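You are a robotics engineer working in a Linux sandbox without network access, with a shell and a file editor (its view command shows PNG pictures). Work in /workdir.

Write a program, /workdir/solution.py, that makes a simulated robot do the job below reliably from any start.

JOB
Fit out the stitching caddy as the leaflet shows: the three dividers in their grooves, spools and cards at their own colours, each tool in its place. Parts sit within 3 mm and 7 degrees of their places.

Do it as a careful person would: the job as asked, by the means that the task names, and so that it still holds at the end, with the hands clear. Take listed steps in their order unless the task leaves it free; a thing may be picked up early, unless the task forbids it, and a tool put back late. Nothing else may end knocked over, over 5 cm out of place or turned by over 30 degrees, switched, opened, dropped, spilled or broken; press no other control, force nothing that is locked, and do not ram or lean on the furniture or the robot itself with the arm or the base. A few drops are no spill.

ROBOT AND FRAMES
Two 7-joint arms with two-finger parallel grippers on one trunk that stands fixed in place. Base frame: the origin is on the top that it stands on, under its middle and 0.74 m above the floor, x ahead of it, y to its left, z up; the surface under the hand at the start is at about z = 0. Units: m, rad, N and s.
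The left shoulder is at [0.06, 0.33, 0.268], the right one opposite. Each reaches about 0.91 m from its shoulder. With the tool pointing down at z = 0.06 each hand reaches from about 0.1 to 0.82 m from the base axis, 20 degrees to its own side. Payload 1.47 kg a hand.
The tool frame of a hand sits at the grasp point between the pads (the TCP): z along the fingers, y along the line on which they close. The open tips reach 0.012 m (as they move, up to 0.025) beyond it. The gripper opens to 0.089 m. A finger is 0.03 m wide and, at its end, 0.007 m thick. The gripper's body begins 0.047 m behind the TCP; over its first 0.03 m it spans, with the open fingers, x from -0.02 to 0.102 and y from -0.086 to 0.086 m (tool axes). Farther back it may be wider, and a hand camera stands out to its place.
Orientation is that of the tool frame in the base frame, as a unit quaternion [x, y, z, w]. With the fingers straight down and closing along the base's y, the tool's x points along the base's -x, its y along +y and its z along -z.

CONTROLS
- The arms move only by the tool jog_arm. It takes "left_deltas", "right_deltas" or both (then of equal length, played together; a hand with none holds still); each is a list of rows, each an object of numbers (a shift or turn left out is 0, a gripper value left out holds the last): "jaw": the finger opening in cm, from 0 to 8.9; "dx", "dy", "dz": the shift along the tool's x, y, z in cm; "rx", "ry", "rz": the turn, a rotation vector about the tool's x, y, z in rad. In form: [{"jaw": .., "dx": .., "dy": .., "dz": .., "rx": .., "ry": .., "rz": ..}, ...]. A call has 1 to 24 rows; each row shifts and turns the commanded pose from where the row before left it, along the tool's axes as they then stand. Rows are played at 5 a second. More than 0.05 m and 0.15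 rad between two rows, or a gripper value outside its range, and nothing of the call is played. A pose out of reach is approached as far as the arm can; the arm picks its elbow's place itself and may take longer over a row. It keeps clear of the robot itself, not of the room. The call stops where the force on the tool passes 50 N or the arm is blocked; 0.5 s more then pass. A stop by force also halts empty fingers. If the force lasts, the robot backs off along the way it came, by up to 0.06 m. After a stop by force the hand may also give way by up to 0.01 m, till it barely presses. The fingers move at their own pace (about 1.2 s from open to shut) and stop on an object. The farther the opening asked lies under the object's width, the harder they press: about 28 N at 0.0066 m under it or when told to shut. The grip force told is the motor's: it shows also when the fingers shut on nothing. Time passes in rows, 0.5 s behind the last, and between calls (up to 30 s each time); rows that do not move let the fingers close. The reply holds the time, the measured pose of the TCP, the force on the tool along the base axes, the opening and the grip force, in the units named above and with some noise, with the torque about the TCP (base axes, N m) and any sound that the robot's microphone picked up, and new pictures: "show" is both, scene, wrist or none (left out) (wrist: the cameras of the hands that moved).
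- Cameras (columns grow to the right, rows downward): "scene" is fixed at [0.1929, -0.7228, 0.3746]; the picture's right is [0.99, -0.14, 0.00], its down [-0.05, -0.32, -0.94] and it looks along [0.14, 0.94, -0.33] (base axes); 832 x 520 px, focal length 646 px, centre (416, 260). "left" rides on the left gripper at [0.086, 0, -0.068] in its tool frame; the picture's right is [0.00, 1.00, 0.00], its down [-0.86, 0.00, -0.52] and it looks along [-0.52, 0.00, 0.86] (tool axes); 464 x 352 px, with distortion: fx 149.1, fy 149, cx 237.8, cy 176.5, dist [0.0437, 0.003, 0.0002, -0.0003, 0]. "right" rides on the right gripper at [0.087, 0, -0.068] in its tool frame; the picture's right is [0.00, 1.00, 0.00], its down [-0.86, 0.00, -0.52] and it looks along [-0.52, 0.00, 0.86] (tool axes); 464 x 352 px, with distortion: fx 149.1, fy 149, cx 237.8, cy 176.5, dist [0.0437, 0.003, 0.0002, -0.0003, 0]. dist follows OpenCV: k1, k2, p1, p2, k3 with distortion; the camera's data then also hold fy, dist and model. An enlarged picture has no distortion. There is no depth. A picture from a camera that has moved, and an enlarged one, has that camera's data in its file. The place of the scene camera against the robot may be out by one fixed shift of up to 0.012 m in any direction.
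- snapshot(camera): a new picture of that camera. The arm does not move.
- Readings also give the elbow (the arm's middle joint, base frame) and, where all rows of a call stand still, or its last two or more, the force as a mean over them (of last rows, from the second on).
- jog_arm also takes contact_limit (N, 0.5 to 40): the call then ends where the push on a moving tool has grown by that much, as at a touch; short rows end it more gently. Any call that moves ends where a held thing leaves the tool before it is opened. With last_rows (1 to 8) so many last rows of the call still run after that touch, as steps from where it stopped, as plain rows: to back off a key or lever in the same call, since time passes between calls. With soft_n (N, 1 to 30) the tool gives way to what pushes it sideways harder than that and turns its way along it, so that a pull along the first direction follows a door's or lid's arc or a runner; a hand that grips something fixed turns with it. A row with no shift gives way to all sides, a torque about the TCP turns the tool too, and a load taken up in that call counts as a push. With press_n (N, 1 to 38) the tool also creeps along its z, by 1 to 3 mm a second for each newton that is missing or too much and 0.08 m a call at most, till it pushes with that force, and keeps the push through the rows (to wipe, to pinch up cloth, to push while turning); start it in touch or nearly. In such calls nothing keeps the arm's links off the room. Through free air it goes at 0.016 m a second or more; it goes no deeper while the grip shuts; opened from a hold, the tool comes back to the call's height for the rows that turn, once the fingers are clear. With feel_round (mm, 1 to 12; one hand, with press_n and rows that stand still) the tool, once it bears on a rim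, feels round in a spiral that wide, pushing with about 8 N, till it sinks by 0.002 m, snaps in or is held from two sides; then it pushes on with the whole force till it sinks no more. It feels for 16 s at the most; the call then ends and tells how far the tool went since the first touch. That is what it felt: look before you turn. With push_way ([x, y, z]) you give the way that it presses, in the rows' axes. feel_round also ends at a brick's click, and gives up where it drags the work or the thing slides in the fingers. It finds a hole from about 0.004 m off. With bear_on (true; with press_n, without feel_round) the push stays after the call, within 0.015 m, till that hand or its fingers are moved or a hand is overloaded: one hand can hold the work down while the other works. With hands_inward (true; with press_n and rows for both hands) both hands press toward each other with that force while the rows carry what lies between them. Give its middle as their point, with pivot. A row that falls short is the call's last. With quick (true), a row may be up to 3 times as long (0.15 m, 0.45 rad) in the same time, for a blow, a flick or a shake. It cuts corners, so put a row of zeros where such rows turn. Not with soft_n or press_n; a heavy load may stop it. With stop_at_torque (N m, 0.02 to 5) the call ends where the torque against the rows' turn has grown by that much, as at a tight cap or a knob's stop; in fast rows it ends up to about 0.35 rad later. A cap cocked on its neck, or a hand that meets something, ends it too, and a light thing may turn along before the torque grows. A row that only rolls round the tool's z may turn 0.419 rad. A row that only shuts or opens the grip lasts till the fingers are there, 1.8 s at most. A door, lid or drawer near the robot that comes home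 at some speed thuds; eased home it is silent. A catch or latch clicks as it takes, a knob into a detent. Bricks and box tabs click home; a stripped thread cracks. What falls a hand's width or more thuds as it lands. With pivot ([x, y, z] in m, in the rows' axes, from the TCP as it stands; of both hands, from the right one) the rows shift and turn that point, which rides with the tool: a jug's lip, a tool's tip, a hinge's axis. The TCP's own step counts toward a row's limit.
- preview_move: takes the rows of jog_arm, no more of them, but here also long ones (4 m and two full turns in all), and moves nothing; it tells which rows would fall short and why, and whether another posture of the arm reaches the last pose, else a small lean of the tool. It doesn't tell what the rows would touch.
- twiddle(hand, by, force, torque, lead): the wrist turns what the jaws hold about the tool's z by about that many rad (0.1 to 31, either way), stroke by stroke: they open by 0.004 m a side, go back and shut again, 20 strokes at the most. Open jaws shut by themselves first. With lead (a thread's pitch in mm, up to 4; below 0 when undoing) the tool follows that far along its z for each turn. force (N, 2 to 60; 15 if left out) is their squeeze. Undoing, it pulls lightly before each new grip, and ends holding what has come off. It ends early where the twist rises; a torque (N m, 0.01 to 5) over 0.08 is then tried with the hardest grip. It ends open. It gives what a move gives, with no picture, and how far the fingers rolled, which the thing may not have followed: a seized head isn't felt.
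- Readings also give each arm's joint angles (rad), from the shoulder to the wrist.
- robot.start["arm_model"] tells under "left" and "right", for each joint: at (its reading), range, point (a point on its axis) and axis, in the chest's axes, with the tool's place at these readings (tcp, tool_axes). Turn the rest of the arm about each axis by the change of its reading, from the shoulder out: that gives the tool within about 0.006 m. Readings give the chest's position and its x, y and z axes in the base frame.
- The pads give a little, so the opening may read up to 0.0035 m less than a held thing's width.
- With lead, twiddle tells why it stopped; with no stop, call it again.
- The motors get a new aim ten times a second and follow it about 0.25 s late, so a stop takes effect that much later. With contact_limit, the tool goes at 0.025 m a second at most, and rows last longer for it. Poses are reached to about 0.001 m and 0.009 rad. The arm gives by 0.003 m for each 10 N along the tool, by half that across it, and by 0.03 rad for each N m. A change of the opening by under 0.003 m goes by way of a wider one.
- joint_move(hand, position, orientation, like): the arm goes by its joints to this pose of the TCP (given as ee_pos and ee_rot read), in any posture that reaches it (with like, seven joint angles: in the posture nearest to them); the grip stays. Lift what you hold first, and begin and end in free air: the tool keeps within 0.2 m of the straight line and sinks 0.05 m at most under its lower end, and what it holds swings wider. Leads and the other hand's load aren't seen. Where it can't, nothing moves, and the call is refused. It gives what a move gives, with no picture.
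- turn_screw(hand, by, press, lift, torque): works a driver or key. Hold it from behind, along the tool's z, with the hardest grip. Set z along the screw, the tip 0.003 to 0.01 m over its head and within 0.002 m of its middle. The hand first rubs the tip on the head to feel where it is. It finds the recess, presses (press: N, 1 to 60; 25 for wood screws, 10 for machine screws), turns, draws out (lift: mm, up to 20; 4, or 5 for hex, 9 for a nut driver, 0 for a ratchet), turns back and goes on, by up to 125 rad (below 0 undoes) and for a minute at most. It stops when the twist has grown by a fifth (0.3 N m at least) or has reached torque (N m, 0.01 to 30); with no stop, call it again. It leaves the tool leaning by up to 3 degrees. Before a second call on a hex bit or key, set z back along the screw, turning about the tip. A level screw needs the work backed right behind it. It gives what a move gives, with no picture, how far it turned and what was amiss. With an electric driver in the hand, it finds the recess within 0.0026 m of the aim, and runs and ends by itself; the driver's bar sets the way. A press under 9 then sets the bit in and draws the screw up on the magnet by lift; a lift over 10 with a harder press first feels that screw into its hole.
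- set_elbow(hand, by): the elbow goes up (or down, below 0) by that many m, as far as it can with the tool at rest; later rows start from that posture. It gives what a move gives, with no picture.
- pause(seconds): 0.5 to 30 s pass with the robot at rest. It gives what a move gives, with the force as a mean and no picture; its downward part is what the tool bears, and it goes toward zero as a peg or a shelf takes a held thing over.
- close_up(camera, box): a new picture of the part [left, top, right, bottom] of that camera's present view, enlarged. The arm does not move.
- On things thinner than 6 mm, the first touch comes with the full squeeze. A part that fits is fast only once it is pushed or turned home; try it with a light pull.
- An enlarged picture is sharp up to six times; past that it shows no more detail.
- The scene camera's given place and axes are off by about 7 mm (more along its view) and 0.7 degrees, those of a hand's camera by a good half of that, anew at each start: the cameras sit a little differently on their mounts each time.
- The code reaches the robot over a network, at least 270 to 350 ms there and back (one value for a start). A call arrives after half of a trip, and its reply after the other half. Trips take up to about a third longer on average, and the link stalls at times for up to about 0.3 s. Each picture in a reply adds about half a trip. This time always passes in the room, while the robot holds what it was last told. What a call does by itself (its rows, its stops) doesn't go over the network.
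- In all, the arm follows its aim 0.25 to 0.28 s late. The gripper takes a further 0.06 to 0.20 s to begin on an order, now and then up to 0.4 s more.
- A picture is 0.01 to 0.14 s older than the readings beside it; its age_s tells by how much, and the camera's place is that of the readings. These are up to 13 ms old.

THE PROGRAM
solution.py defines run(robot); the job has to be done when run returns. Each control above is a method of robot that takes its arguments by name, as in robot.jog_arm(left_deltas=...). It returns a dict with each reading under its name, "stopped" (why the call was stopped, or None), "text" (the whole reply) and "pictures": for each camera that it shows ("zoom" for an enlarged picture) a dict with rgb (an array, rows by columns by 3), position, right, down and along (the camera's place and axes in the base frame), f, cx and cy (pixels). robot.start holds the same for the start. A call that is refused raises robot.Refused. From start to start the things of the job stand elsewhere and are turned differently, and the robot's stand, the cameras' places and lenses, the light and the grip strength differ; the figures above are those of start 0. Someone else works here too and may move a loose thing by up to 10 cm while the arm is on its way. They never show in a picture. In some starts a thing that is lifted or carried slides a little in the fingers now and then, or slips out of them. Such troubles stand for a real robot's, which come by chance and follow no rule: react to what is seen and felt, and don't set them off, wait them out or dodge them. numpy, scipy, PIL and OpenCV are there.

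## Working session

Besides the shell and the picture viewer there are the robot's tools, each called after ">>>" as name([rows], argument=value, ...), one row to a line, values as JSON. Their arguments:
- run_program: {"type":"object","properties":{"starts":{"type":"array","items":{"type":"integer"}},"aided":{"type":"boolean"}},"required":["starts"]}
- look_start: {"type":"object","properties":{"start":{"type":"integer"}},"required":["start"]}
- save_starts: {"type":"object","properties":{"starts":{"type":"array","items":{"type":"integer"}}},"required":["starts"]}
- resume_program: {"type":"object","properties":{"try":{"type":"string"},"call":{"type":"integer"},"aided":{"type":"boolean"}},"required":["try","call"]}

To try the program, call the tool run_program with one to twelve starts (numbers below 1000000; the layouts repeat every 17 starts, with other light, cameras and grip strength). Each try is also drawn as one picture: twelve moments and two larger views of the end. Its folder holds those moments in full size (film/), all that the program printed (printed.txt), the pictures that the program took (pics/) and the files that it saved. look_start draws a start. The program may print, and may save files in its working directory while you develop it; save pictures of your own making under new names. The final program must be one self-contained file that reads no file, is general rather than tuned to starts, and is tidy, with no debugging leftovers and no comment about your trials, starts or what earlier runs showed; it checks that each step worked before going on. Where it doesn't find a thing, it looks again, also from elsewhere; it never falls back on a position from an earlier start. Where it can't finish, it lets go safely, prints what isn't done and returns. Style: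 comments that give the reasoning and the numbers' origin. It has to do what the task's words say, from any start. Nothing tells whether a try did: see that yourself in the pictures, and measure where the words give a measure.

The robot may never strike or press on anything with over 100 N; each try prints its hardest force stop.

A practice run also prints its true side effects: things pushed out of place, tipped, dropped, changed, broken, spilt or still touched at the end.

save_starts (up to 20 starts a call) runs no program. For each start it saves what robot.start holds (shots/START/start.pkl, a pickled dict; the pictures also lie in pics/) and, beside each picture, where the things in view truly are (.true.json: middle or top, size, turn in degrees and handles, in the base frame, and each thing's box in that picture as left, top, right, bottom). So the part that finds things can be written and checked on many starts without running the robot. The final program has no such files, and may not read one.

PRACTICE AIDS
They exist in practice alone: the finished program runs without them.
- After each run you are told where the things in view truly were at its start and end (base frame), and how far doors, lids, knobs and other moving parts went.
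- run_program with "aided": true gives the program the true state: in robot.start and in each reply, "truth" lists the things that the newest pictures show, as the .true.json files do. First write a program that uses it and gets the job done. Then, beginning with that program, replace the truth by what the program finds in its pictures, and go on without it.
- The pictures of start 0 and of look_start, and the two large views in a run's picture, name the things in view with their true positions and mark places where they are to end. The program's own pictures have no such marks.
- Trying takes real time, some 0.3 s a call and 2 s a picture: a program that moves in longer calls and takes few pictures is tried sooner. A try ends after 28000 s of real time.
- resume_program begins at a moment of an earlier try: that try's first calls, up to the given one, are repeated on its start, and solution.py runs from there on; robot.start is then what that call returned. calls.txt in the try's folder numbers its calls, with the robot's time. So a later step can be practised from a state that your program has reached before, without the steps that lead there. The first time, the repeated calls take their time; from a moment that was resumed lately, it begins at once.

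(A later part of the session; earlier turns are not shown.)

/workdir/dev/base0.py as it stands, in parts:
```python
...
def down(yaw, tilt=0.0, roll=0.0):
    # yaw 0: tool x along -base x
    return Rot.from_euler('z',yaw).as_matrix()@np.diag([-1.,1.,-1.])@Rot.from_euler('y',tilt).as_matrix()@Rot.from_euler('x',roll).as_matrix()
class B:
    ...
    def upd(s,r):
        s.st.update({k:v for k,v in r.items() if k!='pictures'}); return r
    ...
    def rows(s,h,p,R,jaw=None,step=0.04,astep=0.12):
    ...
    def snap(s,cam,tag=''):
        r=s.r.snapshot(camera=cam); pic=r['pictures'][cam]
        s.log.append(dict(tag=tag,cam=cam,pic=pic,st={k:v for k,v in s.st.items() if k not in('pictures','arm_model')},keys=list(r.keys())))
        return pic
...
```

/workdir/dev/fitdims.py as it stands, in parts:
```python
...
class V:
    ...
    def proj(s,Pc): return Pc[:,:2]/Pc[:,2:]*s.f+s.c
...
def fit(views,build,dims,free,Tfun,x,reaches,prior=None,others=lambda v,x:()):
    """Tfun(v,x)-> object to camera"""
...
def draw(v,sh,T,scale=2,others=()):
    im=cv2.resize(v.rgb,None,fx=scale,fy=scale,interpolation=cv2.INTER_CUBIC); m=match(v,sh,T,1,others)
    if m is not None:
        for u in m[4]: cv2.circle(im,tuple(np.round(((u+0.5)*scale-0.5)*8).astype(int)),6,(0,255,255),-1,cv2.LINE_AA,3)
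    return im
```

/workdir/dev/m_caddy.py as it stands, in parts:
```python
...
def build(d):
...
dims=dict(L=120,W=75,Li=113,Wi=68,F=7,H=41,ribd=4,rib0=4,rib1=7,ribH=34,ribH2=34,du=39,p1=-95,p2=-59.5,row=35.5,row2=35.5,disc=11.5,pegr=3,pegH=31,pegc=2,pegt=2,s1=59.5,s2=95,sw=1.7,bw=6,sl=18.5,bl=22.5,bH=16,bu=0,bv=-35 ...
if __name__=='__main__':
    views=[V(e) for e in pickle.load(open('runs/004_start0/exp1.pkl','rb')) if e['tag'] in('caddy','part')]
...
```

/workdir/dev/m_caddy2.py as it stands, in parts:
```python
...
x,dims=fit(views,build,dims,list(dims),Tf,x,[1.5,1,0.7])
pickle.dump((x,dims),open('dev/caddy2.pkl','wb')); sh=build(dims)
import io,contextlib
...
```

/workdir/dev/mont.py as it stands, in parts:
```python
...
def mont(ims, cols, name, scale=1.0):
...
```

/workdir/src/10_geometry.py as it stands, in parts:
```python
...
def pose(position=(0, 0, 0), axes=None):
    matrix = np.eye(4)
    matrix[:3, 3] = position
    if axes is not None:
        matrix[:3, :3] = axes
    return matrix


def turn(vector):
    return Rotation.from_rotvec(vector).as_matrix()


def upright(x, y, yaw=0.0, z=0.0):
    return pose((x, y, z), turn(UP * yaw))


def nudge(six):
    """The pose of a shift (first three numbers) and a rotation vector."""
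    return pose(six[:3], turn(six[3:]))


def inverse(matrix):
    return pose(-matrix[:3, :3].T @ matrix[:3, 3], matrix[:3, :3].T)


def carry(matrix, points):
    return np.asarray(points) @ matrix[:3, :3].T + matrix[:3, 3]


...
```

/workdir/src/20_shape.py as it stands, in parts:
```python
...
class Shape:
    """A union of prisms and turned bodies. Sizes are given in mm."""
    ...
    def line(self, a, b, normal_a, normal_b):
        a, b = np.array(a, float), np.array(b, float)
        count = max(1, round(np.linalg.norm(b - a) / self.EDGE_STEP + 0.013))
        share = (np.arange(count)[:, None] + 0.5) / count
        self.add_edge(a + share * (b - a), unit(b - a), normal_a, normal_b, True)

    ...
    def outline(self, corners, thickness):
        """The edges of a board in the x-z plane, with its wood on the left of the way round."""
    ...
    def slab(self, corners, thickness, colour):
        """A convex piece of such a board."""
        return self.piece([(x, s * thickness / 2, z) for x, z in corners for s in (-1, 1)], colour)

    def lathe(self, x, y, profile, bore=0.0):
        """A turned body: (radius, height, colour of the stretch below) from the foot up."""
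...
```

View /workdir/dev/a.png

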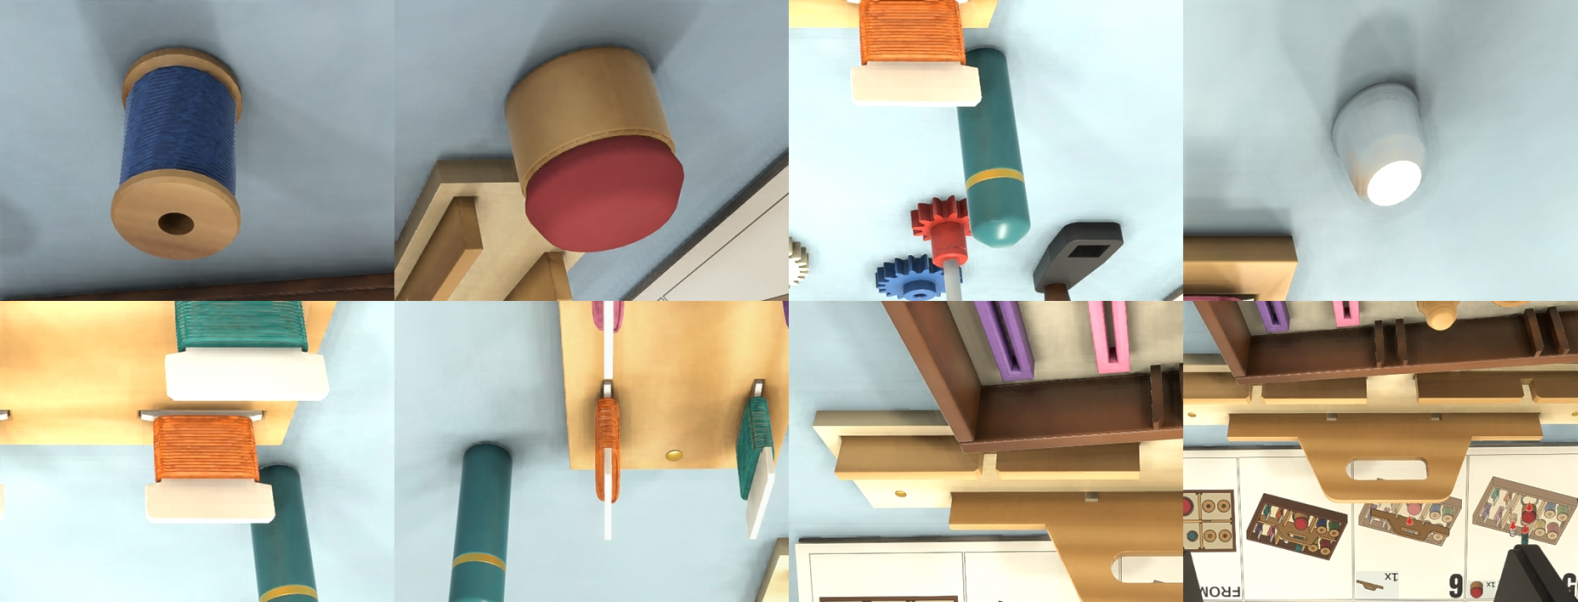

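View /workdir/dev/b.png

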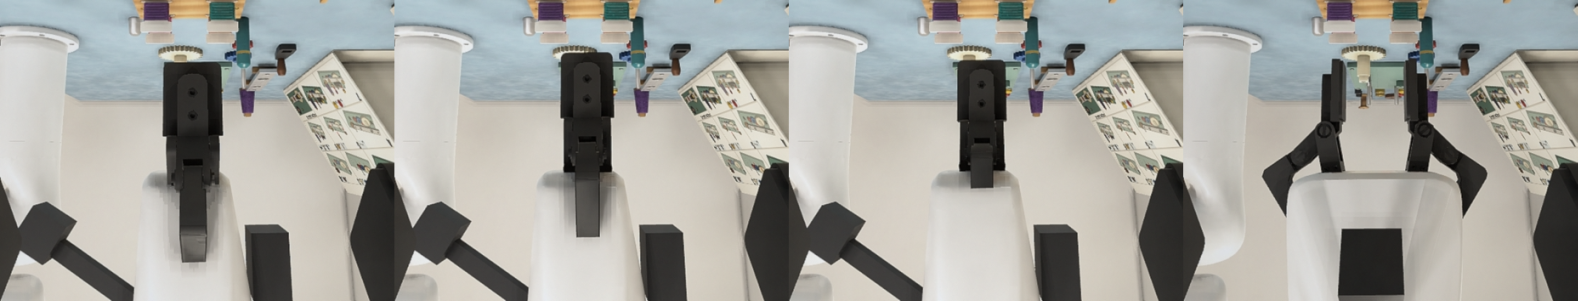

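```bash
cd /workdir; cat > dev/m2.py <<'E'
from m_caddy import *
import collections
x0,dims=pickle.load(open('dev/caddy2.pkl','rb'))
L2=pickle.load(open('runs/006_start0/exp2.pkl','rb'))
TT=collections.defaultdict(list)
for e in L2: TT[e['tag']].append(V(e))
def ortho(v,T,xs,zs,res=0.2,grid=10):
    """plane x-z of frame T (world)"""
    X,Z=np.meshgrid(np.arange(xs[0],xs[1],res),np.arange(zs[1],zs[0],-res))
    P=np.stack([X,0*X,Z],-1).reshape(-1,3)*MM
    uv=v.proj(carry(inverse(v.T@MOUNT[v.e['cam']])@T,P)).reshape(X.shape+(2,)).astype(np.float32)
    im=cv2.remap(v.rgb,uv[...,0],uv[...,1],cv2.INTER_CUBIC); ov=im.copy()
    for x in range(int(np.ceil(xs[0]/grid))*grid,int(xs[1]),grid):
        c=int(round((x-xs[0])/res)); cv2.line(ov,(c,0),(c,9999),(255,0,255),1); cv2.putText(im,str(x),(c+1,10),0,.33,(255,0,255))
    for z in range(int(np.ceil(zs[0]/grid))*grid,int(zs[1]),grid):
        r=int(round((zs[1]-z)/res)); cv2.line(ov,(0,r),(9999,r),(255,0,255),1); cv2.putText(im,str(z),(0,r-1),0,.33,(255,0,255))
    return cv2.addWeighted(im,.7,ov,.3,0)
if __name__=='__main__':
    Tf=lambda v,x: inverse(v.T@nudge(x[:6]))@upright(.317+x[6],.055+x[7],np.radians(-84)+x[8],x[9])
    x,_=fit(TT['caddy'],build,dims,[],Tf,np.zeros(10),[5,4,3,2,1.5,1,1,.7])
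    pickle.dump({'left':nudge(x[:6]),'right':nudge(x0[:6])},open('dev/mount0.pkl','wb'))
MOUNT=pickle.load(open('dev/mount0.pkl','rb'))
E
python3 dev/m2.py; cat > dev/m3.py <<'E'
from m2 import *
o=np.array([0.0013,0,0.0007])
a=ortho(TT['handle'][-1],upright(.473+o[0],.03,-np.pi/2,o[2]),(-120,120),(-3,80),0.2)
b=ortho(TT['short'][1],upright(.427+o[0],.113,-np.pi/2,o[2]),(-75,75),(-3,35),0.2)
c=ortho(TT['card'][4],upright(.331+o[0],-.202,0,o[2]),(-22,22),(-3,50),0.15,5)
d=ortho(TT['card'][6],upright(.331+o[0],-.204,0,o[2]),(-22,22),(-3,50),0.15,5)
M=np.zeros((415+355,1400,3),np.uint8)
M[:a.shape[0],:a.shape[1]]=a; M[415:415+b.shape[0],:b.shape[1]]=b; M[415:415+c.shape[0],760:760+c.shape[1]]=c; M[415:415+d.shape[0],1060:1060+d.shape[1]]=d
cv2.imwrite('dev/a.png',M[:,:,::-1])
ims=[]
for k in (0,4,5,7,9):
    v=TT['side'][k]; st=v.e['st']; T=pose(np.array(st['right_ee_pos'])+o*0.5,Rotation.from_quat(st['right_ee_rot']).as_matrix())
    if k>=5: T=T@pose((-0.015,0,0),turn(UP*np.pi/2))
    im=ortho(v,T,(-90,90) if k>=5 else (-70,110),(-130,35),0.45)[::-1]; ims.append(im[::-1]); print(st['right_opening'])
mont(ims[1:],4,'dev/b.png')
E
python3 dev/m3.py
```

```text
5 18563 med res 2.385 [ 1.52  1.71  1.11  9.5   1.57 -4.26  0.7   0.26  0.38  1.67]
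4 19111 med res 0.708 [ 2.73 -3.6   5.16 -2.93  3.53  2.46  1.29  0.42 -4.71  0.41]
3 19813 med res 0.375 [ 2.98 -5.04  5.89 -7.57  3.12  5.67  1.34  0.35 -6.36  0.05]
2 19581 med res 0.357 [ 3.09 -5.11  5.9  -7.85  2.39  6.54  1.34  0.35 -7.48  0.02]
1.5 19460 med res 0.348 [ 3.15 -5.13  5.9  -7.92  1.98  7.01  1.34  0.35 -8.11  0.01]
1 19144 med res 0.338 [ 3.2  -5.13  5.9  -7.92  1.68  7.23  1.34  0.34 -8.46  0.  ]
1 19142 med res 0.337 [ 3.22 -5.13  5.9  -7.93  1.55  7.4   1.34  0.34 -8.67  0.  ]
0.7 19150 med res 0.338 [ 3.23 -5.13  5.89 -7.93  1.48  7.48  1.34  0.34 -8.77  0.  ]
{}
per view [0.43 0.32 0.29 0.37 0.37 0.32 0.27 0.35]
0.0887
0.0002
0.0887
0.0399
0.0
```

View /workdir/dev/a.png

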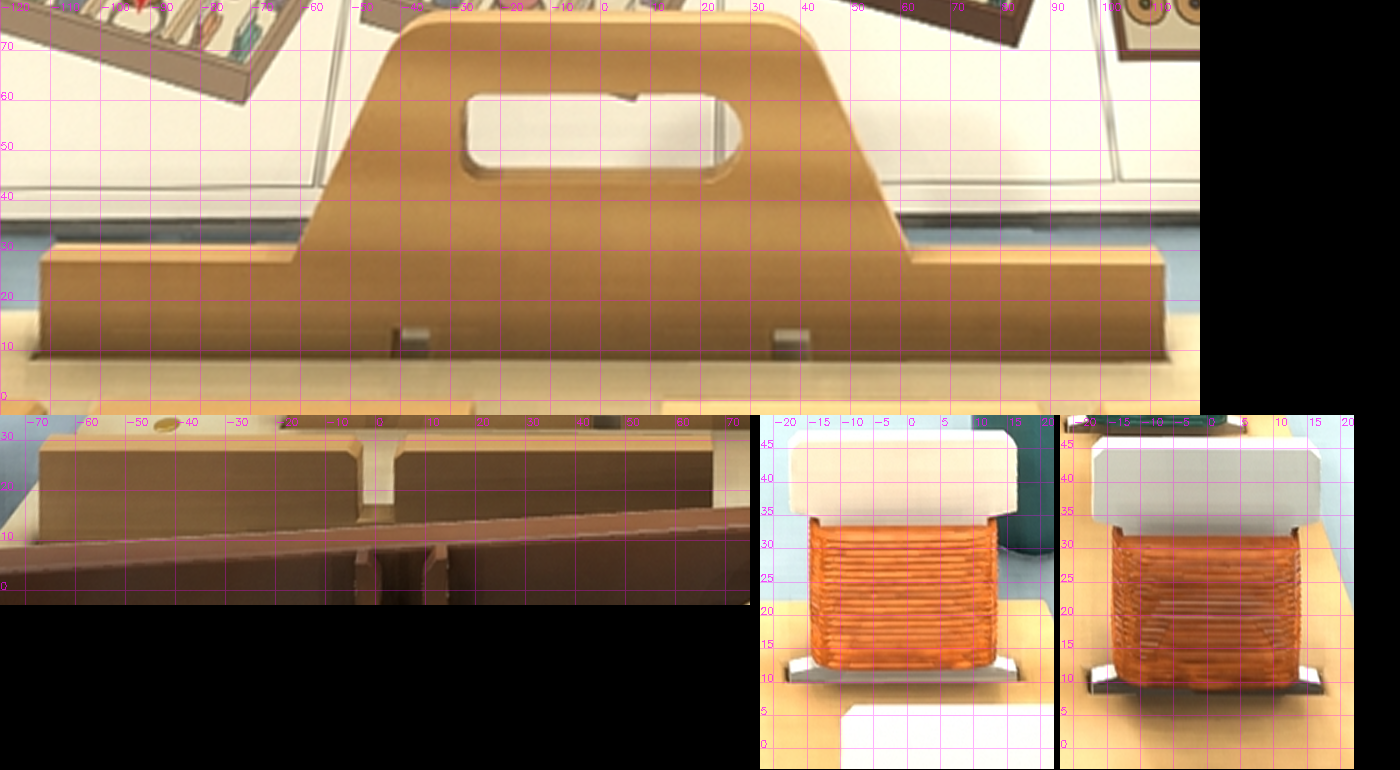

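View /workdir/dev/b.png

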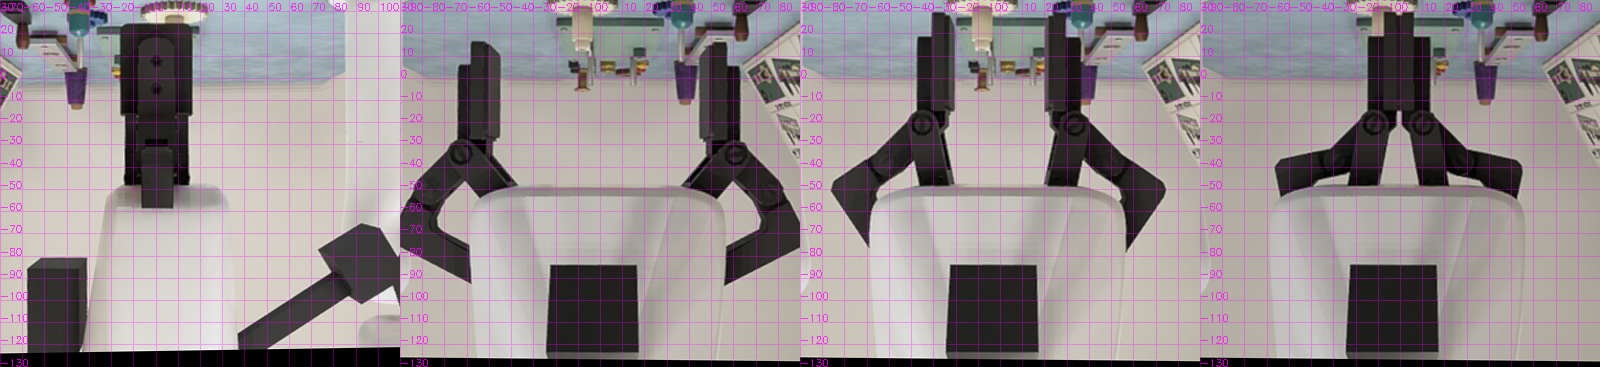

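```bash
cd /workdir; cat > dev/m4.py <<'E'
from m2 import *
o=np.array([0.0013,0,0.0007])
flat=lambda x,y,z: pose(np.array([x,y,z])+o,np.array([[0,0,1],[1,0,0],[0,1,0]]).T@np.eye(3)) 
def top(x,y,z): return pose(np.array([x,y,z])+o,np.array([[0,-1,0],[0,0,-1],[1,0,0]]).T)
a=ortho(TT['rack'][1],top(.453,.03,.008),(-180,180),(-60,60),0.4)
b=ortho(TT['cards'][0],top(.295,-.18,.009),(-50,50),(-75,75),0.5)
ims=[]
for t,k,c in (('spool',1,(.308,.257)),('pin',1,(.449,.222)),('needle',1,(.363,-.246)),('thimble',4,(.222,-.247))):
    v=TT[t][k]; d=np.array(c)-v.T[:2,3]; ims.append(ortho(v,upright(c[0]+o[0],c[1],np.arctan2(d[1],d[0])-np.pi/2,o[2]),(-25,25),(-10,75),0.2,5))
M=np.zeros((300+425,1110,3),np.uint8); M[:300,:900]=a[:300,:900]; M[:300,905:1105]=b
for i,im in enumerate(ims): M[300:,i*255:i*255+250]=im[:425,:250]
cv2.imwrite('dev/a.png',M[:,:,::-1])
E
python3 dev/m4.py
```

```text
(no output)
```

View /workdir/dev/a.png

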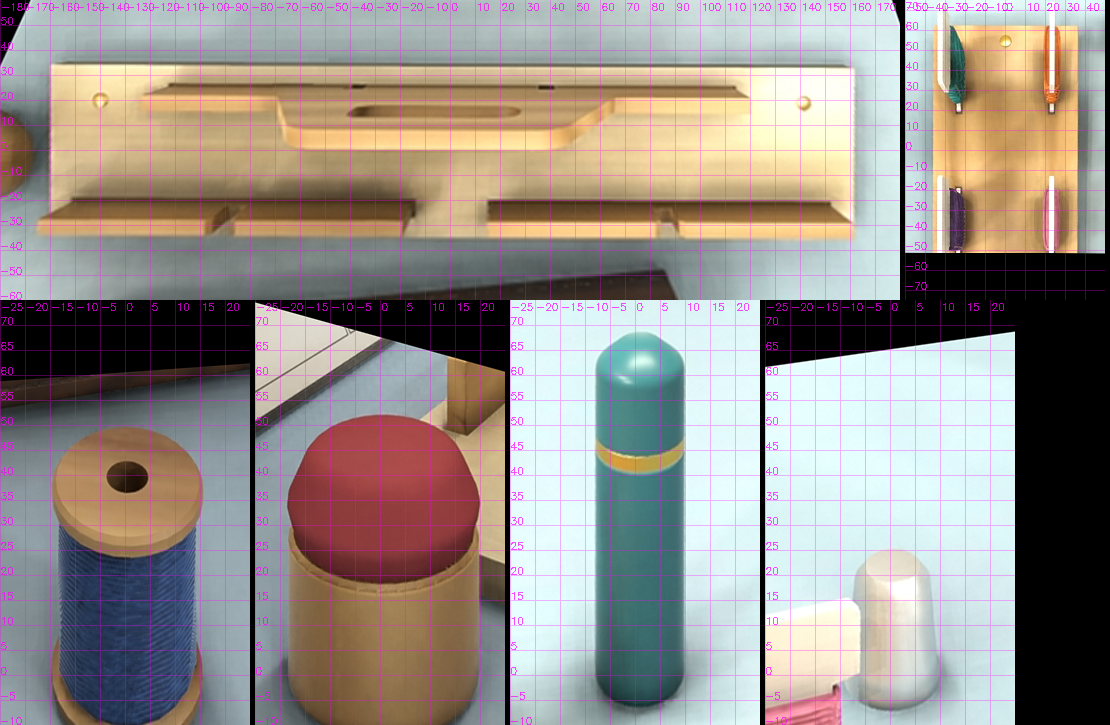

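```bash
cd /workdir; cat > dev/m5.py <<'E'
from m2 import *
import io,contextlib
o=np.array([0.0013,0.0002,0.0007]); ims=[]
def go(name,views,build,dims,c,yaw=0,free=None,show=0,nx=2):
    def Tf(v,x): return inverse(v.T@MOUNT[v.e['cam']])@upright(c[0]+o[0]+x[0],c[1]+o[1]+x[1],yaw+(x[2] if nx>2 else 0),o[2])
    with contextlib.redirect_stdout(io.StringIO()) as f:
        x,_=fit(views,build,dims,[],Tf,np.zeros(nx),[1.5,1])
        x,d=fit(views,build,dims,free or list(dims),Tf,x,[1.2,1,.7,.7,.5])
    print(name); print('\n'.join(f.getvalue().splitlines()[-3:]))
    ims.append(draw(views[show],build(d),Tf(views[show],x),1))
g=lambda d: type('D',(),d)
def spool(d):
    d=g(d); return Shape().lathe(0,0,[(d.R,0,'w'),(d.R,d.f,'w'),(d.r,d.f,'w'),(d.r,d.f2,'t'),(d.R,d.f2,'w'),(d.R,d.H-.7,'w'),(d.R-.7,d.H,'w')],bore=d.b)
go('spool',TT['spool'],spool,dict(R=15,f=3,r=13.5,f2=37,H=40,b=4),(.308,.257),show=1)
go('spool2',TT['spool2'],spool,dict(R=15,f=3,r=13.5,f2=37,H=40,b=4),(.229,.229),show=3)
def pin(d):
    d=g(d); return Shape().lathe(0,0,[(d.R-1,0,'w'),(d.R,1,'w'),(d.R,d.h,'w'),(d.r0,d.h,'w'),(d.r1,d.z1,'r'),(d.r2,d.z2,'r'),(d.r3,46,'r'),(3,48,'r')])
go('pin',TT['pin'],pin,dict(R=19,h=28,r0=17.5,r1=18.5,z1=35,r2=15,z2=42,r3=9),(.449,.222),show=1)
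def needle(d):
    d=g(d); return Shape().lathe(0,0,[(d.r0,0,'t'),(d.R,1.5,'t'),(d.R,d.b0,'t'),(d.R,d.b1,'g'),(d.R,d.z1,'t'),(d.r2,65,'t'),(2,67,'t')])
go('needle',TT['needle'],needle,dict(r0=8,R=9,b0=46,b1=49,z1=62,r2=6),(.363,-.246),show=1)
def thim(d):
    d=g(d); return Shape().lathe(0,0,[(d.R,0,'s'),(d.R,2,'s'),(d.r0,3,'s'),(d.r1,d.z1,'s'),(d.r2,d.H,'s'),(d.r2-.01,d.H,'top')])
go('thimble',TT['thimble'],thim,dict(R=9.5,r0=9,r1=7.5,z1=20,r2=5.3,H=22),(.222,-.247),show=6)
def card(d):
    d=g(d); s=Shape(); head=[(-d.W,d.z1+1),(-d.W+3,d.z1),(d.W-3,d.z1),(d.W,d.z1+1),(d.W,d.H-1.5),(d.W-1.5,d.H),(-d.W+1.5,d.H),(-d.W,d.H-1.5)]
    s.slab(head,d.t,'w').outline(head,d.t); foot=[(-d.W,0),(d.W,0),(d.W,d.z0-1),(d.W-3,d.z0),(-d.W+3,d.z0),(-d.W,d.z0-1)]
    s.slab(foot,d.t,'w').outline(foot,d.t); s.box((-d.w,d.w),(-d.T,d.T),(d.z2,d.z3),'t')
    s.box((-98,26),(-13,59),(0,d.B),'b'); return s
go('card',TT['card'],card,dict(W=17,z1=33,H=46,t=2,z0=13,w=13.5,T=3,z2=13.5,z3=32.5,B=9),(.331,-.203),nx=3,show=4)
def short(d):
    d=g(d); s=Shape(); P=[(-d.L,0),(d.L,0),(d.L,d.H),(d.n+d.c,d.H),(d.n,d.H-d.c),(d.n,d.z),(-d.n,d.z),(-d.n,d.H-d.c),(-d.n-d.c,d.H),(-d.L,d.H)]
    s.outline(P,d.t); s.box((-d.L,-d.n),(-3,3),(0,d.H),'w',False); s.box((d.L,d.n),(-3,3),(0,d.H),'w',False); s.box((-d.L,d.L),(-3,3),(0,d.z),'w',False)
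    s.box((-d.x0,d.x1),(-d.y0,d.y1),(0,d.B),'b'); return s
go('short',TT['short'],short,dict(L=67.5,H=28,n=3.4,c=1.5,z=14,t=6,x0=77.5,x1=243.5,y0=11,y1=57,B=8),(.43,.113),-np.pi/2,nx=3,show=4)
def handle(d):
    d=g(d); s=Shape(); half=[(38-d.n,0),(38-d.n,d.z),(38+d.n,d.z),(38+d.n,0),(d.L,0),(d.L,d.h),(d.a,d.h),(d.b,69),(d.c,72.8),(d.e,d.H)]
    P=half+[(-x,z) for x,z in half[::-1]]; s.outline(P,d.t)
    hh=[(d.i,d.z1),(d.j,d.z1-4.5),(d.j,d.z0+4.5),(d.i,d.z0)]; s.outline(hh+[(-x,z) for x,z in hh[::-1]],d.t)
    s.box((-d.L,d.L),(-3,3),(14,d.h),'w',False); s.slab([(-d.a,d.h),(d.a,d.h),(54,44),(-54,44)],6,'w'); s.slab([(-45,61),(45,61),(41,70),(34,74),(-34,74),(-41,70)],6,'w')
    for k in (-1,1): s.slab([(k*28,44),(k*54,44),(k*45,61),(k*28,61)],6,'w'); s.box((k*41.5,k*d.L),(-3,3),(0,14),'w',False)
    s.box((-34.5,34.5),(-3,3),(0,14),'w',False); s.box((-d.x,d.x),(-57,11),(0,d.B),'b'); return s
go('handle',TT['handle'],handle,dict(n=3.5,z=14,L=112.5,h=28,a=62,b=42,c=38.5,e=33,H=74,t=6,i=23,j=28,z0=44,z1=61,x=160.5,B=8),(.476,.03),-np.pi/2,nx=3,show=-1)
mont(ims,4,'dev/a.png',0.9)
E
python3 dev/m5.py
```

```text
spool
0.5 941 med res 0.826 [0.06 0.39]
{'R': (14.85, 0.01), 'f': (2.98, 0.03), 'r': (13.4, 0.01), 'f2': (36.87, 0.03), 'H': (40.03, 0.02), 'b': (4.13, 0.01)}
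per view [0.74 1.13 0.84 1.12 0.56 0.63]
spool2
0.5 922 med res 0.653 [-0.81 -0.25]
{'R': (14.93, 0.01), 'f': (3.03, 0.03), 'r': (13.53, 0.01), 'f2': (36.93, 0.03), 'H': (39.88, 0.02), 'b': (4.15, 0.01)}
per view [0.72 0.69 0.56 1.1  0.52 0.48]
pin
0.5 875 med res 0.581 [-0.44 -0.42]
{'R': (18.93, 0.01), 'h': (29.89, 0.02), 'r0': (18.23, 0.02), 'r1': (19.19, 0.02), 'z1': (35.49, 0.07), 'r2': (15.74, 0.06), 'z2': (43.52, 0.08), 'r3': (12.74, 0.07)}
per view [0.47 0.86 0.75 0.38 0.65]
needle
0.5 1004 med res 0.392 [-0.52 -0.99]
{'r0': (7.99, 0.06), 'R': (8.87, 0.01), 'b0': (45.98, 0.03), 'b1': (49.04, 0.03), 'z1': (62.14, 0.06), 'r2': (6.94, 0.04)}
per view [0.58 0.17 0.16 0.25 0.39 0.82 0.59]
thimble
0.5 438 med res 0.511 [-0.24  0.03]
{'R': (9.5, 0.02), 'r0': (8.95, 0.02), 'r1': (7.63, 0.02), 'z1': (18.47, 0.08), 'r2': (5.53, 0.01), 'H': (21.6, 0.03)}
per view [0.22 0.84 0.37 0.54 0.65 0.81 0.48]
card
0.5 1285 med res 0.673 [-0.35 -0.6  -3.34]
{'W': (16.98, 0.01), 'z1': (34.09, 0.06), 'H': (45.65, 0.02), 't': (2.09, 0.02), 'z0': (11.8, 0.05), 'w': (13.46, 0.02), 'T': (3.51, 0.01), 'z2': (13.47, 0.04), 'z3': (34.77, 0.03), 'B': (10.09, 0.02)}
per view [0.55 0.4  0.57 0.56 1.01 0.97 0.74]
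short
0.5 2520 med res 0.501 [-0.46 -0.5   0.12]
{'L': (67.26, 0.02), 'H': (27.97, 0.02), 'n': (3.6, 0.03), 'c': (1.76, 0.05), 'z': (13.66, 0.06), 't': (5.91, 0.02), 'x0': (76.94, 0.04), 'x1': (243.5, 0.71), 'y0': (10.85, 0.02), 'y1': (57.26, 0.04), 'B': (8.77, 0.03)}
per view [0.36 0.47 0.35 0.44 0.47 0.98 0.41 1.17]
handle
0.5 7162 med res 0.362 [-0.29 -0.58 -2.59]
{'n': (3.5, 0.04), 'z': (14.41, 0.07), 'L': (112.37, 0.04), 'h': (27.93, 0.02), 'a': (61.89, 0.03), 'b': (43.05, 0.03), 'c': (40.75, 0.08), 'e': (34.58, 0.14), 'H': (75.94, 0.01), 't': (5.8, 0.02), 'i': (22.79, 0.1), 'j': (27.98, 0.03), 'z0': (43.88, 0.02), 'z1': (61.4, 0.03), 'x': (160.32, 0.07), 'B': (8.84, 0.02)}
per view [0.38 0.32 0.62 0.62 0.14 0.09 0.3  0.87 0.18 0.36 0.28 0.3  0.36]
```

View /workdir/dev/a.png

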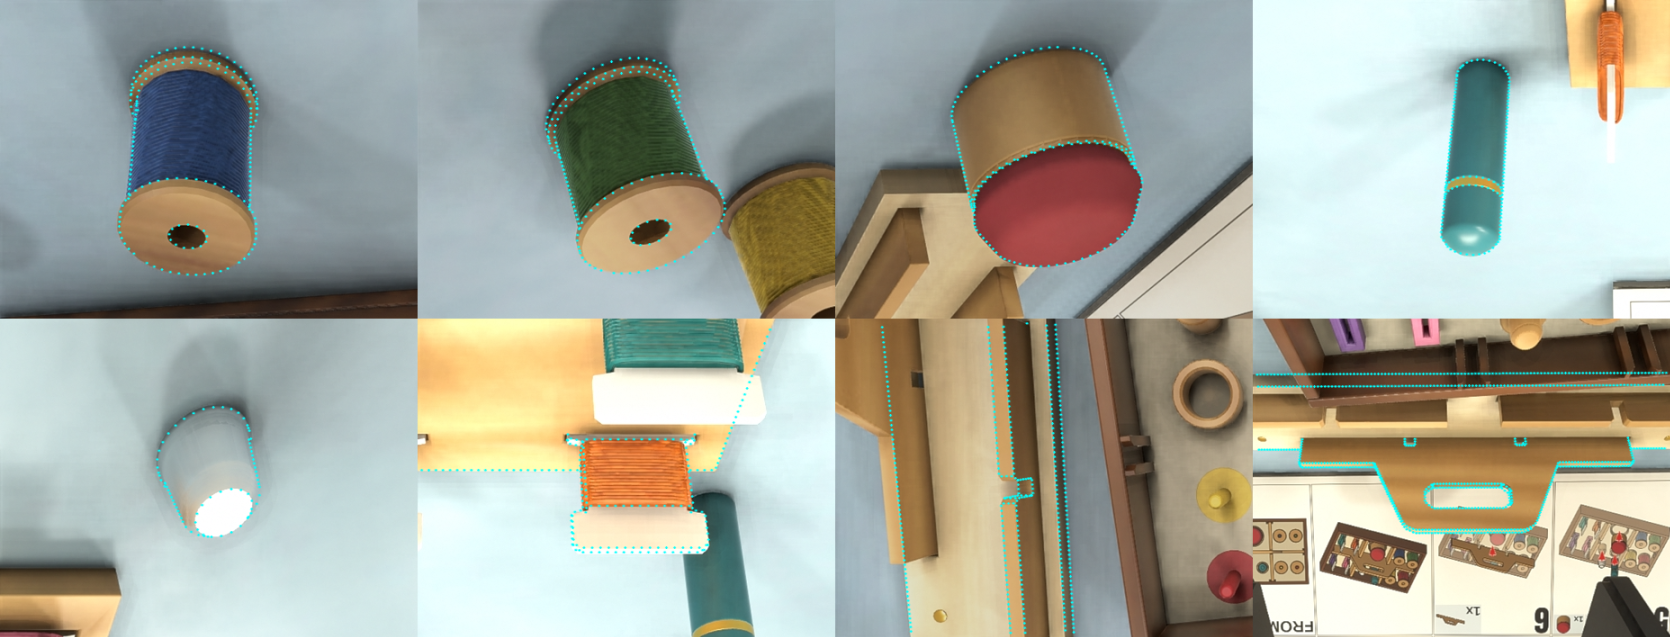

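```bash
cd /workdir; cat dev/base0.py > solution.py; cat >> solution.py <<'E'
def run(robot):
    b=B(robot); D=np.radians
    def prev(h,way):
        p0,R0=b.pose(h); rows=[]
        for p,R in way:
            t=R0.T@(np.array(p)-p0)*100; rv=Rot.from_matrix(R0.T@R).as_rotvec()
            rows.append({k:float(v) for k,v in zip(('dx','dy','dz','rx','ry','rz'),[*t,*rv])}); p0,R0=np.array(p),R
        return robot.preview_move(**{h+'_deltas':rows})['text']
    b.go('right',[0.25,-0.55,0.33],down(0))
    h='left'; S=np.array([0.06,0.33,0])
    b.go(h,[0.38,0.33,0.25],down(D(90))); b.go(h,[0.38,0.33,0.2],down(D(180)))
    r=b.upd(robot.joint_move(hand=h,position=[0.38,0.33,0.2],orientation=list(Rot.from_matrix(down(D(180))).as_quat()),like=[0,-0.5,0,2.3,0,1.1,0])); print(r['text'])
    t=time.time()
    for rad in (0.22,0.19,0.17,0.15,0.135,0.12):
        for yaw in (45,90,135,180,225,270,315):
            R=down(D(yaw)); P=S+[rad,0,0]
            print(rad,yaw,prev(h,[([0.38,0.33,0.15],R),(P+[0,0,0.13],R),(P+[0,0,0.05],R)])[0:200].replace('left hand would fall short: ',''))
    for rad in (0.25,0.22,0.19,0.17,0.15):
        b.go(h,S+[rad,0,0.13],down(D(180)))
    b.go(h,S+[0.15,0,0.09],down(D(180))); b.snap('scene')
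    b.go(h,S+[0.15,0,0.13],down(D(180)))
    b.go(h,S+[0.3,0,0.2],down(D(180)))
    for like in ([0,-0.5,0,2.3,3,-1.0,0],[0,-0.5,0,2.3,-3,-1.0,0],[1,-0.5,0,2.3,1.5,0.5,0]):
        try:
            r=b.upd(robot.joint_move(hand=h,position=list(S+[0.2,0,0.2]),orientation=list(Rot.from_matrix(down(D(180))).as_quat()),like=like)); print(r['clock'],r['left_joint angles'],r['left_ee_pos'],r['stopped'])
        except robot.Refused as e: print('refused',e); continue
        for rad in (0.17,0.15,0.135,0.12):
            for yaw in (90,135,180,225,270):
                R=down(D(yaw)); P=S+[rad,0,0]
                print(rad,yaw,prev(h,[(P+[0,0,0.13],R),(P+[0,0,0.05],R)])[0:200].replace('left hand would fall short: ',''))
        b.snap('scene')
E
```

```text
(no output)
```

>>> run_program(starts=[7])

```text
start 7: the program ran to its end; ended at 71 s after 100 calls; force stops 0; side effects: none; picture: runs/007_start7/film.png
truly, at the start (base frame, m): stitching caddy middle [0.268, 0.29, 0.021], turned -83.0 degrees; handle divider middle [0.476, 0.33, 0.037], turned -90.0 degrees; short divider middle [0.43, 0.413, 0.014], turned -90.0 degrees; short divider middle [0.43, 0.247, 0.014], turned -90.0 degrees; silk spool middle [0.322, 0.52, 0.02], turned -26.0 degrees; silk spool middle [0.207, 0.46, 0.02], turned -42.0 degrees; silk spool middle [0.113, 0.651, 0.02], turned -85.0 degrees; silk spool middle [0.175, 0.533, 0.02], turned 103.0 degrees; floss card middle [0.259, 0.097, 0.023], turned -90.0 degrees; floss card middle [0.259, 0.143, 0.023], turned -90.0 degrees; floss card middle [0.331, 0.097, 0.023], turned -90.0 degrees; floss card middle [0.331, 0.143, 0.023], turned -90.0 degrees; barrel pincushion middle [0.439, 0.524, 0.024], turned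 -7.0 degrees; needle case middle [0.454, 0.127, 0.034], turned 60.0 degrees; spindle gear middle [0.375, -0.06, 0.037], turned -90.0 degrees; crank handle middle [0.45, -0.108, 0.02], turned -90.0 degrees
truly, at the end (base frame, m): stitching caddy middle [0.268, 0.29, 0.021], turned -83.0 degrees; handle divider middle [0.476, 0.33, 0.037], turned -90.0 degrees; short divider middle [0.43, 0.413, 0.014], turned -90.0 degrees; short divider middle [0.43, 0.247, 0.014], turned -90.0 degrees; silk spool middle [0.322, 0.52, 0.02], turned -26.0 degrees; silk spool middle [0.207, 0.46, 0.02], turned -42.0 degrees; silk spool middle [0.113, 0.651, 0.02], turned -85.0 degrees; silk spool middle [0.175, 0.533, 0.02], turned 103.0 degrees; floss card middle [0.259, 0.097, 0.023], turned -90.0 degrees; floss card middle [0.259, 0.143, 0.023], turned -90.0 degrees; floss card middle [0.331, 0.097, 0.023], turned -90.0 degrees; floss card middle [0.331, 0.143, 0.023], turned -90.0 degrees; barrel pincushion middle [0.439, 0.524, 0.024], turned -7.0 degrees; needle case middle [0.454, 0.127, 0.034], turned 60.0 degrees; cone disc middle [0.34, -0.618, 0.005], turned -90.0 degrees; silk cone middle [0.435, -0.515, 0.037], turned -90.0 degrees
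601, 0.3301, 0.2001] None
0.17 90 every row is in reach
0.17 135 every row is in reach
0.17 180 every row is in reach
0.17 225 every row is in reach
0.17 270 every row is in reach
0.15 90 row 1, 2 (row 1: the arm would meet the robot's body; short by 0.005 m and 0.087 rad; no clear posture reaches the last pose from here; it does with the tool turned by [-0.
0.15 135 row 2 (row 2: joint 2, 4 at its end (1 is at the shoulder); short by 0.036 m and 0.0 rad; another posture of the arm reaches the last pose)
0.15 180 row 2 (row 2: joint 2, 4 at its end (1 is at the shoulder); short by 0.036 m and 0.0 rad; another posture of the arm reaches the last pose)
0.15 225 row 2 (row 2: joint 2, 4 at its end (1 is at the shoulder); short by 0.036 m and 0.0 rad; another posture of the arm reaches the last pose)
0.15 270 row 1, 2 (row 1: the arm would meet the robot's body; short by 0.007 m and 0.122 rad; no clear posture reaches the last pose from here; it does with the tool turned by [0.0
0.135 90 row 1, 2 (row 1: the arm would meet the robot's body; short by 0.019 m and 0.314 rad; no clear posture reaches the last pose from here)
0.135 135 row 2 (row 2: joint 2, 4 at its end (1 is at the shoulder); short by 0.056 m and 0.0 rad; another posture of the arm reaches the last pose)
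0.135 180 row 2 (row 2: joint 2, 4 at its end (1 is at the shoulder); short by 0.056 m and 0.0 rad; another posture of the arm reaches the last pose)
0.135 225 row 2 (row 2: joint 2, 4 at its end (1 is at the shoulder); short by 0.056 m and 0.0 rad; another posture of the arm reaches the last pose)
0.135 270 row 1, 2 (row 1: the arm would meet the robot's body; short by 0.019 m and 0.314 rad; no clear posture reaches the last pose from here)
0.12 90 row 1, 2 (row 1: the arm would meet the robot's body; short by 0.027 m and 0.384 rad; no clear posture reaches the last pose from here)
0.12 135 row 2 (row 2: joint 2, 4 at its end (1 is at the shoulder); short by 0.071 m and 0.0 rad; no clear posture reaches the last pose from here)
0.12 180 row 1, 2 (row 1: the arm would meet the robot's body; short by 0.013 m and 0.0 rad; no clear posture reaches the last pose from here; it does with the tool turned by [-0.19
0.12 225 row 2 (row 2: joint 2, 4 at its end (1 is at the shoulder); short by 0.071 m and 0.0 rad; no clear posture reaches the last pose from here)
0.12 270 row 1, 2 (row 1: the arm would meet the robot's body; short by 0.028 m and 0.401 rad; no clear posture reaches the last pose from here)
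```

```bash
cd /workdir; cat runs/007*/printed.txt | grep -v '^right_\|^chest\|^left_[mwogE]' | sed 's/every row is in reach/OK/' | awk '/ OK$/{printf "%s/%s:OK ",$1,$2; next}{print}' | cut -c1-260
```

```text
right go [ 0.25 -0.55  0.33] err mm [0.9 0.9 1. ] mrad [0. 0. 0.] None F [-0.1, 0.3, -0.6] open 0.089 q [0.923, -1.443, -0.682, 2.189, -0.85, 2.157, -2.885] t 4.7
left go [0.38 0.33 0.25] err mm [-20.9  27.5   3.2] mrad [   0.     2.8 -113.2] None F [0.0, -0.2, 0.6] open 0.089 q [-2.381, -2.021, 0.492, 2.3, 1.121, 2.651, 3.061] t 8.4
left go [0.38 0.33 0.2 ] err mm [-21.2  27.7  55.1] mrad [   -2.3    -2.3 -1675.5] None F [0.2, 0.0, -0.1] open 0.089 q [-2.384, -2.014, 0.49, 2.297, 1.117, 2.653, 3.065] t 9.6
clock: 14.1
left_ee_pos: [0.3799, 0.3299, 0.2]
left_ee_rot: [1.0, -0.002, -0.001, 0.002]
left_joint angles: [-0.002, -0.489, 0.0, 2.583, 0.003, 1.049, -0.007]
left_elbow: [-0.0311, 0.3293, 0.5517]
0.22/45:OK 0.22/90:OK 0.22/135:OK 0.22/180:OK 0.22/225:OK 0.22/270:OK 0.22/315:OK 0.19/45:OK 0.19/90:OK 0.19/135:OK 0.19/180:OK 0.19/225:OK 0.19/270:OK 0.19/315:OK 0.17/45:OK 0.17/90:OK 0.17/135:OK 0.17/180:OK 0.17/225:OK 0.17/270:OK 0.17 315 row 3 (row 3: joi
0.15 45 row 3 (row 3: joint 2, 4 at its end (1 is at the shoulder); short by 0.032 m and 0.0 rad; another posture of the arm reaches the last pose)
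0.15 90 row 2, 3 (row 2: the arm would meet the robot's body; short by 0.007 m and 0.0 rad; no clear posture reaches the last pose from here; it does with the tool turned by [-0.19
0.15 135 row 3 (row 3: joint 2, 4 at its end (1 is at the shoulder); short by 0.036 m and 0.0 rad; another posture of the arm reaches the last pose)
0.15 180 row 3 (row 3: joint 2, 4 at its end (1 is at the shoulder); short by 0.036 m and 0.0 rad; another posture of the arm reaches the last pose)
0.15 225 row 3 (row 3: joint 2, 4 at its end (1 is at the shoulder); short by 0.036 m and 0.0 rad; another posture of the arm reaches the last pose)
0.15 270 row 2, 3 (row 2: the arm would meet the robot's body; short by 0.007 m and 0.0 rad; no clear posture reaches the last pose from here; it does with the tool turned by [0.0, 
0.15 315 row 3 (row 3: joint 4, 7 at its end (1 is at the shoulder); short by 0.051 m and 0.0 rad; another posture of the arm reaches the last pose)
0.135 45 row 3 (row 3: joint 2, 4 at its end (1 is at the shoulder); short by 0.054 m and 0.0 rad; another posture of the arm reaches the last pose)
0.135 90 row 2, 3 (row 2: the arm would meet the robot's body; short by 0.022 m and 0.0 rad; no clear posture reaches the last pose from here)
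0.135 135 row 3 (row 3: joint 2, 4 at its end (1 is at the shoulder); short by 0.056 m and 0.0 rad; another posture of the arm reaches the last pose)
0.135 180 row 3 (row 3: joint 2, 4 at its end (1 is at the shoulder); short by 0.056 m and 0.0 rad; another posture of the arm reaches the last pose)
0.135 225 row 3 (row 3: joint 2, 4 at its end (1 is at the shoulder); short by 0.056 m and 0.0 rad; another posture of the arm reaches the last pose)
0.135 270 row 2, 3 (row 2: the arm would meet the robot's body; short by 0.021 m and 0.0 rad; no clear posture reaches the last pose from here)
0.135 315 row 3 (row 3: joint 4, 7 at its end (1 is at the shoulder); short by 0.068 m and 0.0 rad; another posture of the arm reaches the last pose)
0.12 45 row 2, 3 (row 2: the arm would meet the robot's body; short by 0.004 m and 0.0 rad; no clear posture reaches the last pose from here)
0.12 90 row 2, 3 (row 2: the arm would meet the robot's body; short by 0.037 m and 0.0 rad; no clear posture reaches the last pose from here)
0.12 135 row 3 (row 3: joint 2, 4 at its end (1 is at the shoulder); short by 0.071 m and 0.0 rad; no clear posture reaches the last pose from here)
0.12 180 row 2, 3 (row 2: the arm would meet the robot's body; short by 0.01 m and 0.0 rad; no clear posture reaches the last pose from here; it does with the tool turned by [-0.192
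0.12 225 row 3 (row 3: joint 2, 4 at its end (1 is at the shoulder); short by 0.071 m and 0.0 rad; no clear posture reaches the last pose from here)
0.12 270 row 2, 3 (row 2: the arm would meet the robot's body; short by 0.037 m and 0.0 rad; no clear posture reaches the last pose from here)
0.12 315 row 3 (row 3: joint 4, 7 at its end (1 is at the shoulder); short by 0.078 m and 0.0 rad; no clear posture reaches the last pose from here)
left go [0.31 0.33 0.13] err mm [-0.3 -0.6 -0.4] mrad [ 2. -6.  0.] None F [-0.3, 0.4, 0.0] open 0.089 q [-0.002, -0.682, 0.007, 2.925, 0.003, 0.892, 0.0] t 33.2
left go [0.28 0.33 0.13] err mm [ 0.4  0.  -0.7] mrad [6. 4. 8.] None F [-0.2, 0.4, -1.2] open 0.089 q [-0.005, -0.836, 0.009, 2.998, 0.003, 0.983, 0.009] t 34.5
left go [0.25 0.33 0.13] err mm [-0.8 -0.2  0.2] mrad [-2. -2. -2.] None F [-1.0, 0.7, -0.7] open 0.089 q [-0.002, -1.054, 0.002, 3.081, 0.003, 1.114, -0.005] t 35.6
left go [0.23 0.33 0.13] err mm [ 0.7  0.2 -0.4] mrad [-4.  0. -2.] None F [0.2, 0.4, 0.5] open 0.089 q [-0.005, -1.194, 0.0, 3.126, 0.002, 1.211, -0.007] t 36.7
left go [0.21 0.33 0.13] err mm [0.6 0.1 1.8] mrad [ 6. -2.  0.] None F [-0.8, 0.2, 0.3] open 0.089 q [0.0, -1.372, 0.007, 3.163, 0.003, 1.349, 0.0] t 38.0
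left go [0.21 0.33 0.09] err mm [-0.3  0.2 -0.2] mrad [-6.  2.  2.] None F [0.3, -0.8, 0.2] open 0.089 q [0.805, -1.962, -1.127, 3.163, -1.114, 1.95, 0.827] t 39.7
left go [0.21 0.33 0.13] err mm [-0.5 -0.3 -0.4] mrad [2. 2. 0.] None F [-0.6, -0.2, 0.1] open 0.089 q [0.902, -1.82, -0.845, 3.077, -0.859, 1.866, 0.853] t 41.6
left go [0.36 0.33 0.2 ] err mm [1.  0.  0.4] mrad [0. 6. 2.] None F [1.1, -0.2, 0.2] open 0.089 q [1.41, -1.351, -0.991, 2.529, -0.962, 1.702, 0.906] t 43.6
48.9 [1.717, -1.157, -0.901, 2.62, 2.34, -1.506, -1.822] [0.2597, 0.3298, 0.2004] None
0.17/90:OK 0.17/135:OK 0.17/180:OK 0.17/225:OK 0.17/270:OK 0.15 90 row 2 (row 2: the arm would meet the robot's body; short by 0.067 m and 0.0 rad; no clear posture reaches the last pose from here; it does with the tool turned by [-0.192, 
0.15/135:OK 0.15/180:OK 0.15/225:OK 0.15 270 row 2 (row 2: the arm would meet the robot's body; short by 0.067 m and 0.0 rad; no clear posture reaches the last pose from here; it does with the tool turned by [0.0, 0.2
0.135 90 row 1, 2 (row 1: the arm would meet the robot's body; short by 0.013 m and 0.209 rad; no clear posture reaches the last pose from here)
0.135/135:OK 0.135/180:OK 0.135/225:OK 0.135 270 row 1, 2 (row 1: the arm would meet the robot's body; short by 0.013 m and 0.209 rad; no clear posture reaches the last pose from here)
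0.12 90 row 1, 2 (row 1: the arm would meet the robot's body; short by 0.025 m and 0.349 rad; no clear posture reaches the last pose from here)
0.12 135 row 2 (row 2: the arm would meet the robot's body; short by 0.055 m and 0.0 rad; no clear posture reaches the last pose from here)
0.12 180 row 1, 2 (row 1: the arm would meet the robot's body; short by 0.007 m and 0.0 rad; no clear posture reaches the last pose from here; it does with the tool turned by [-0.19
0.12 225 row 2 (row 2: the arm would meet the robot's body; short by 0.055 m and 0.0 rad; no clear posture reaches the last pose from here)
0.12 270 row 1, 2 (row 1: the arm would meet the robot's body; short by 0.022 m and 0.332 rad; no clear posture reaches the last pose from here)
refused it found no way there; nothing moved
62.5 [-0.3, -1.075, 0.251, 2.871, 0.225, 1.337, -0.232] [0.2601, 0.3301, 0.2001] None
0.17/90:OK 0.17/135:OK 0.17/180:OK 0.17/225:OK 0.17/270:OK 0.15 90 row 1, 2 (row 1: the arm would meet the robot's body; short by 0.005 m and 0.087 rad; no clear posture reaches the last pose from here; it does with the tool turned by [-0.
0.15 135 row 2 (row 2: joint 2, 4 at its end (1 is at the shoulder); short by 0.036 m and 0.0 rad; another posture of the arm reaches the last pose)
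0.15 180 row 2 (row 2: joint 2, 4 at its end (1 is at the shoulder); short by 0.036 m and 0.0 rad; another posture of the arm reaches the last pose)
0.15 225 row 2 (row 2: joint 2, 4 at its end (1 is at the shoulder); short by 0.036 m and 0.0 rad; another posture of the arm reaches the last pose)
0.15 270 row 1, 2 (row 1: the arm would meet the robot's body; short by 0.007 m and 0.122 rad; no clear posture reaches the last pose from here; it does with the tool turned by [0.0
0.135 90 row 1, 2 (row 1: the arm would meet the robot's body; short by 0.019 m and 0.314 rad; no clear posture reaches the last pose from here)
0.135 135 row 2 (row 2: joint 2, 4 at its end (1 is at the shoulder); short by 0.056 m and 0.0 rad; another posture of the arm reaches the last pose)
0.135 180 row 2 (row 2: joint 2, 4 at its end (1 is at the shoulder); short by 0.056 m and 0.0 rad; another posture of the arm reaches the last pose)
0.135 225 row 2 (row 2: joint 2, 4 at its end (1 is at the shoulder); short by 0.056 m and 0.0 rad; another posture of the arm reaches the last pose)
0.135 270 row 1, 2 (row 1: the arm would meet the robot's body; short by 0.019 m and 0.314 rad; no clear posture reaches the last pose from here)
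0.12 90 row 1, 2 (row 1: the arm would meet the robot's body; short by 0.027 m and 0.384 rad; no clear posture reaches the last pose from here)
0.12 135 row 2 (row 2: joint 2, 4 at its end (1 is at the shoulder); short by 0.071 m and 0.0 rad; no clear posture reaches the last pose from here)
0.12 180 row 1, 2 (row 1: the arm would meet the robot's body; short by 0.013 m and 0.0 rad; no clear posture reaches the last pose from here; it does with the tool turned by [-0.19
0.12 225 row 2 (row 2: joint 2, 4 at its end (1 is at the shoulder); short by 0.071 m and 0.0 rad; no clear posture reaches the last pose from here)
0.12 270 row 1, 2 (row 1: the arm would meet the robot's body; short by 0.028 m and 0.401 rad; no clear posture reaches the last pose from here)
```

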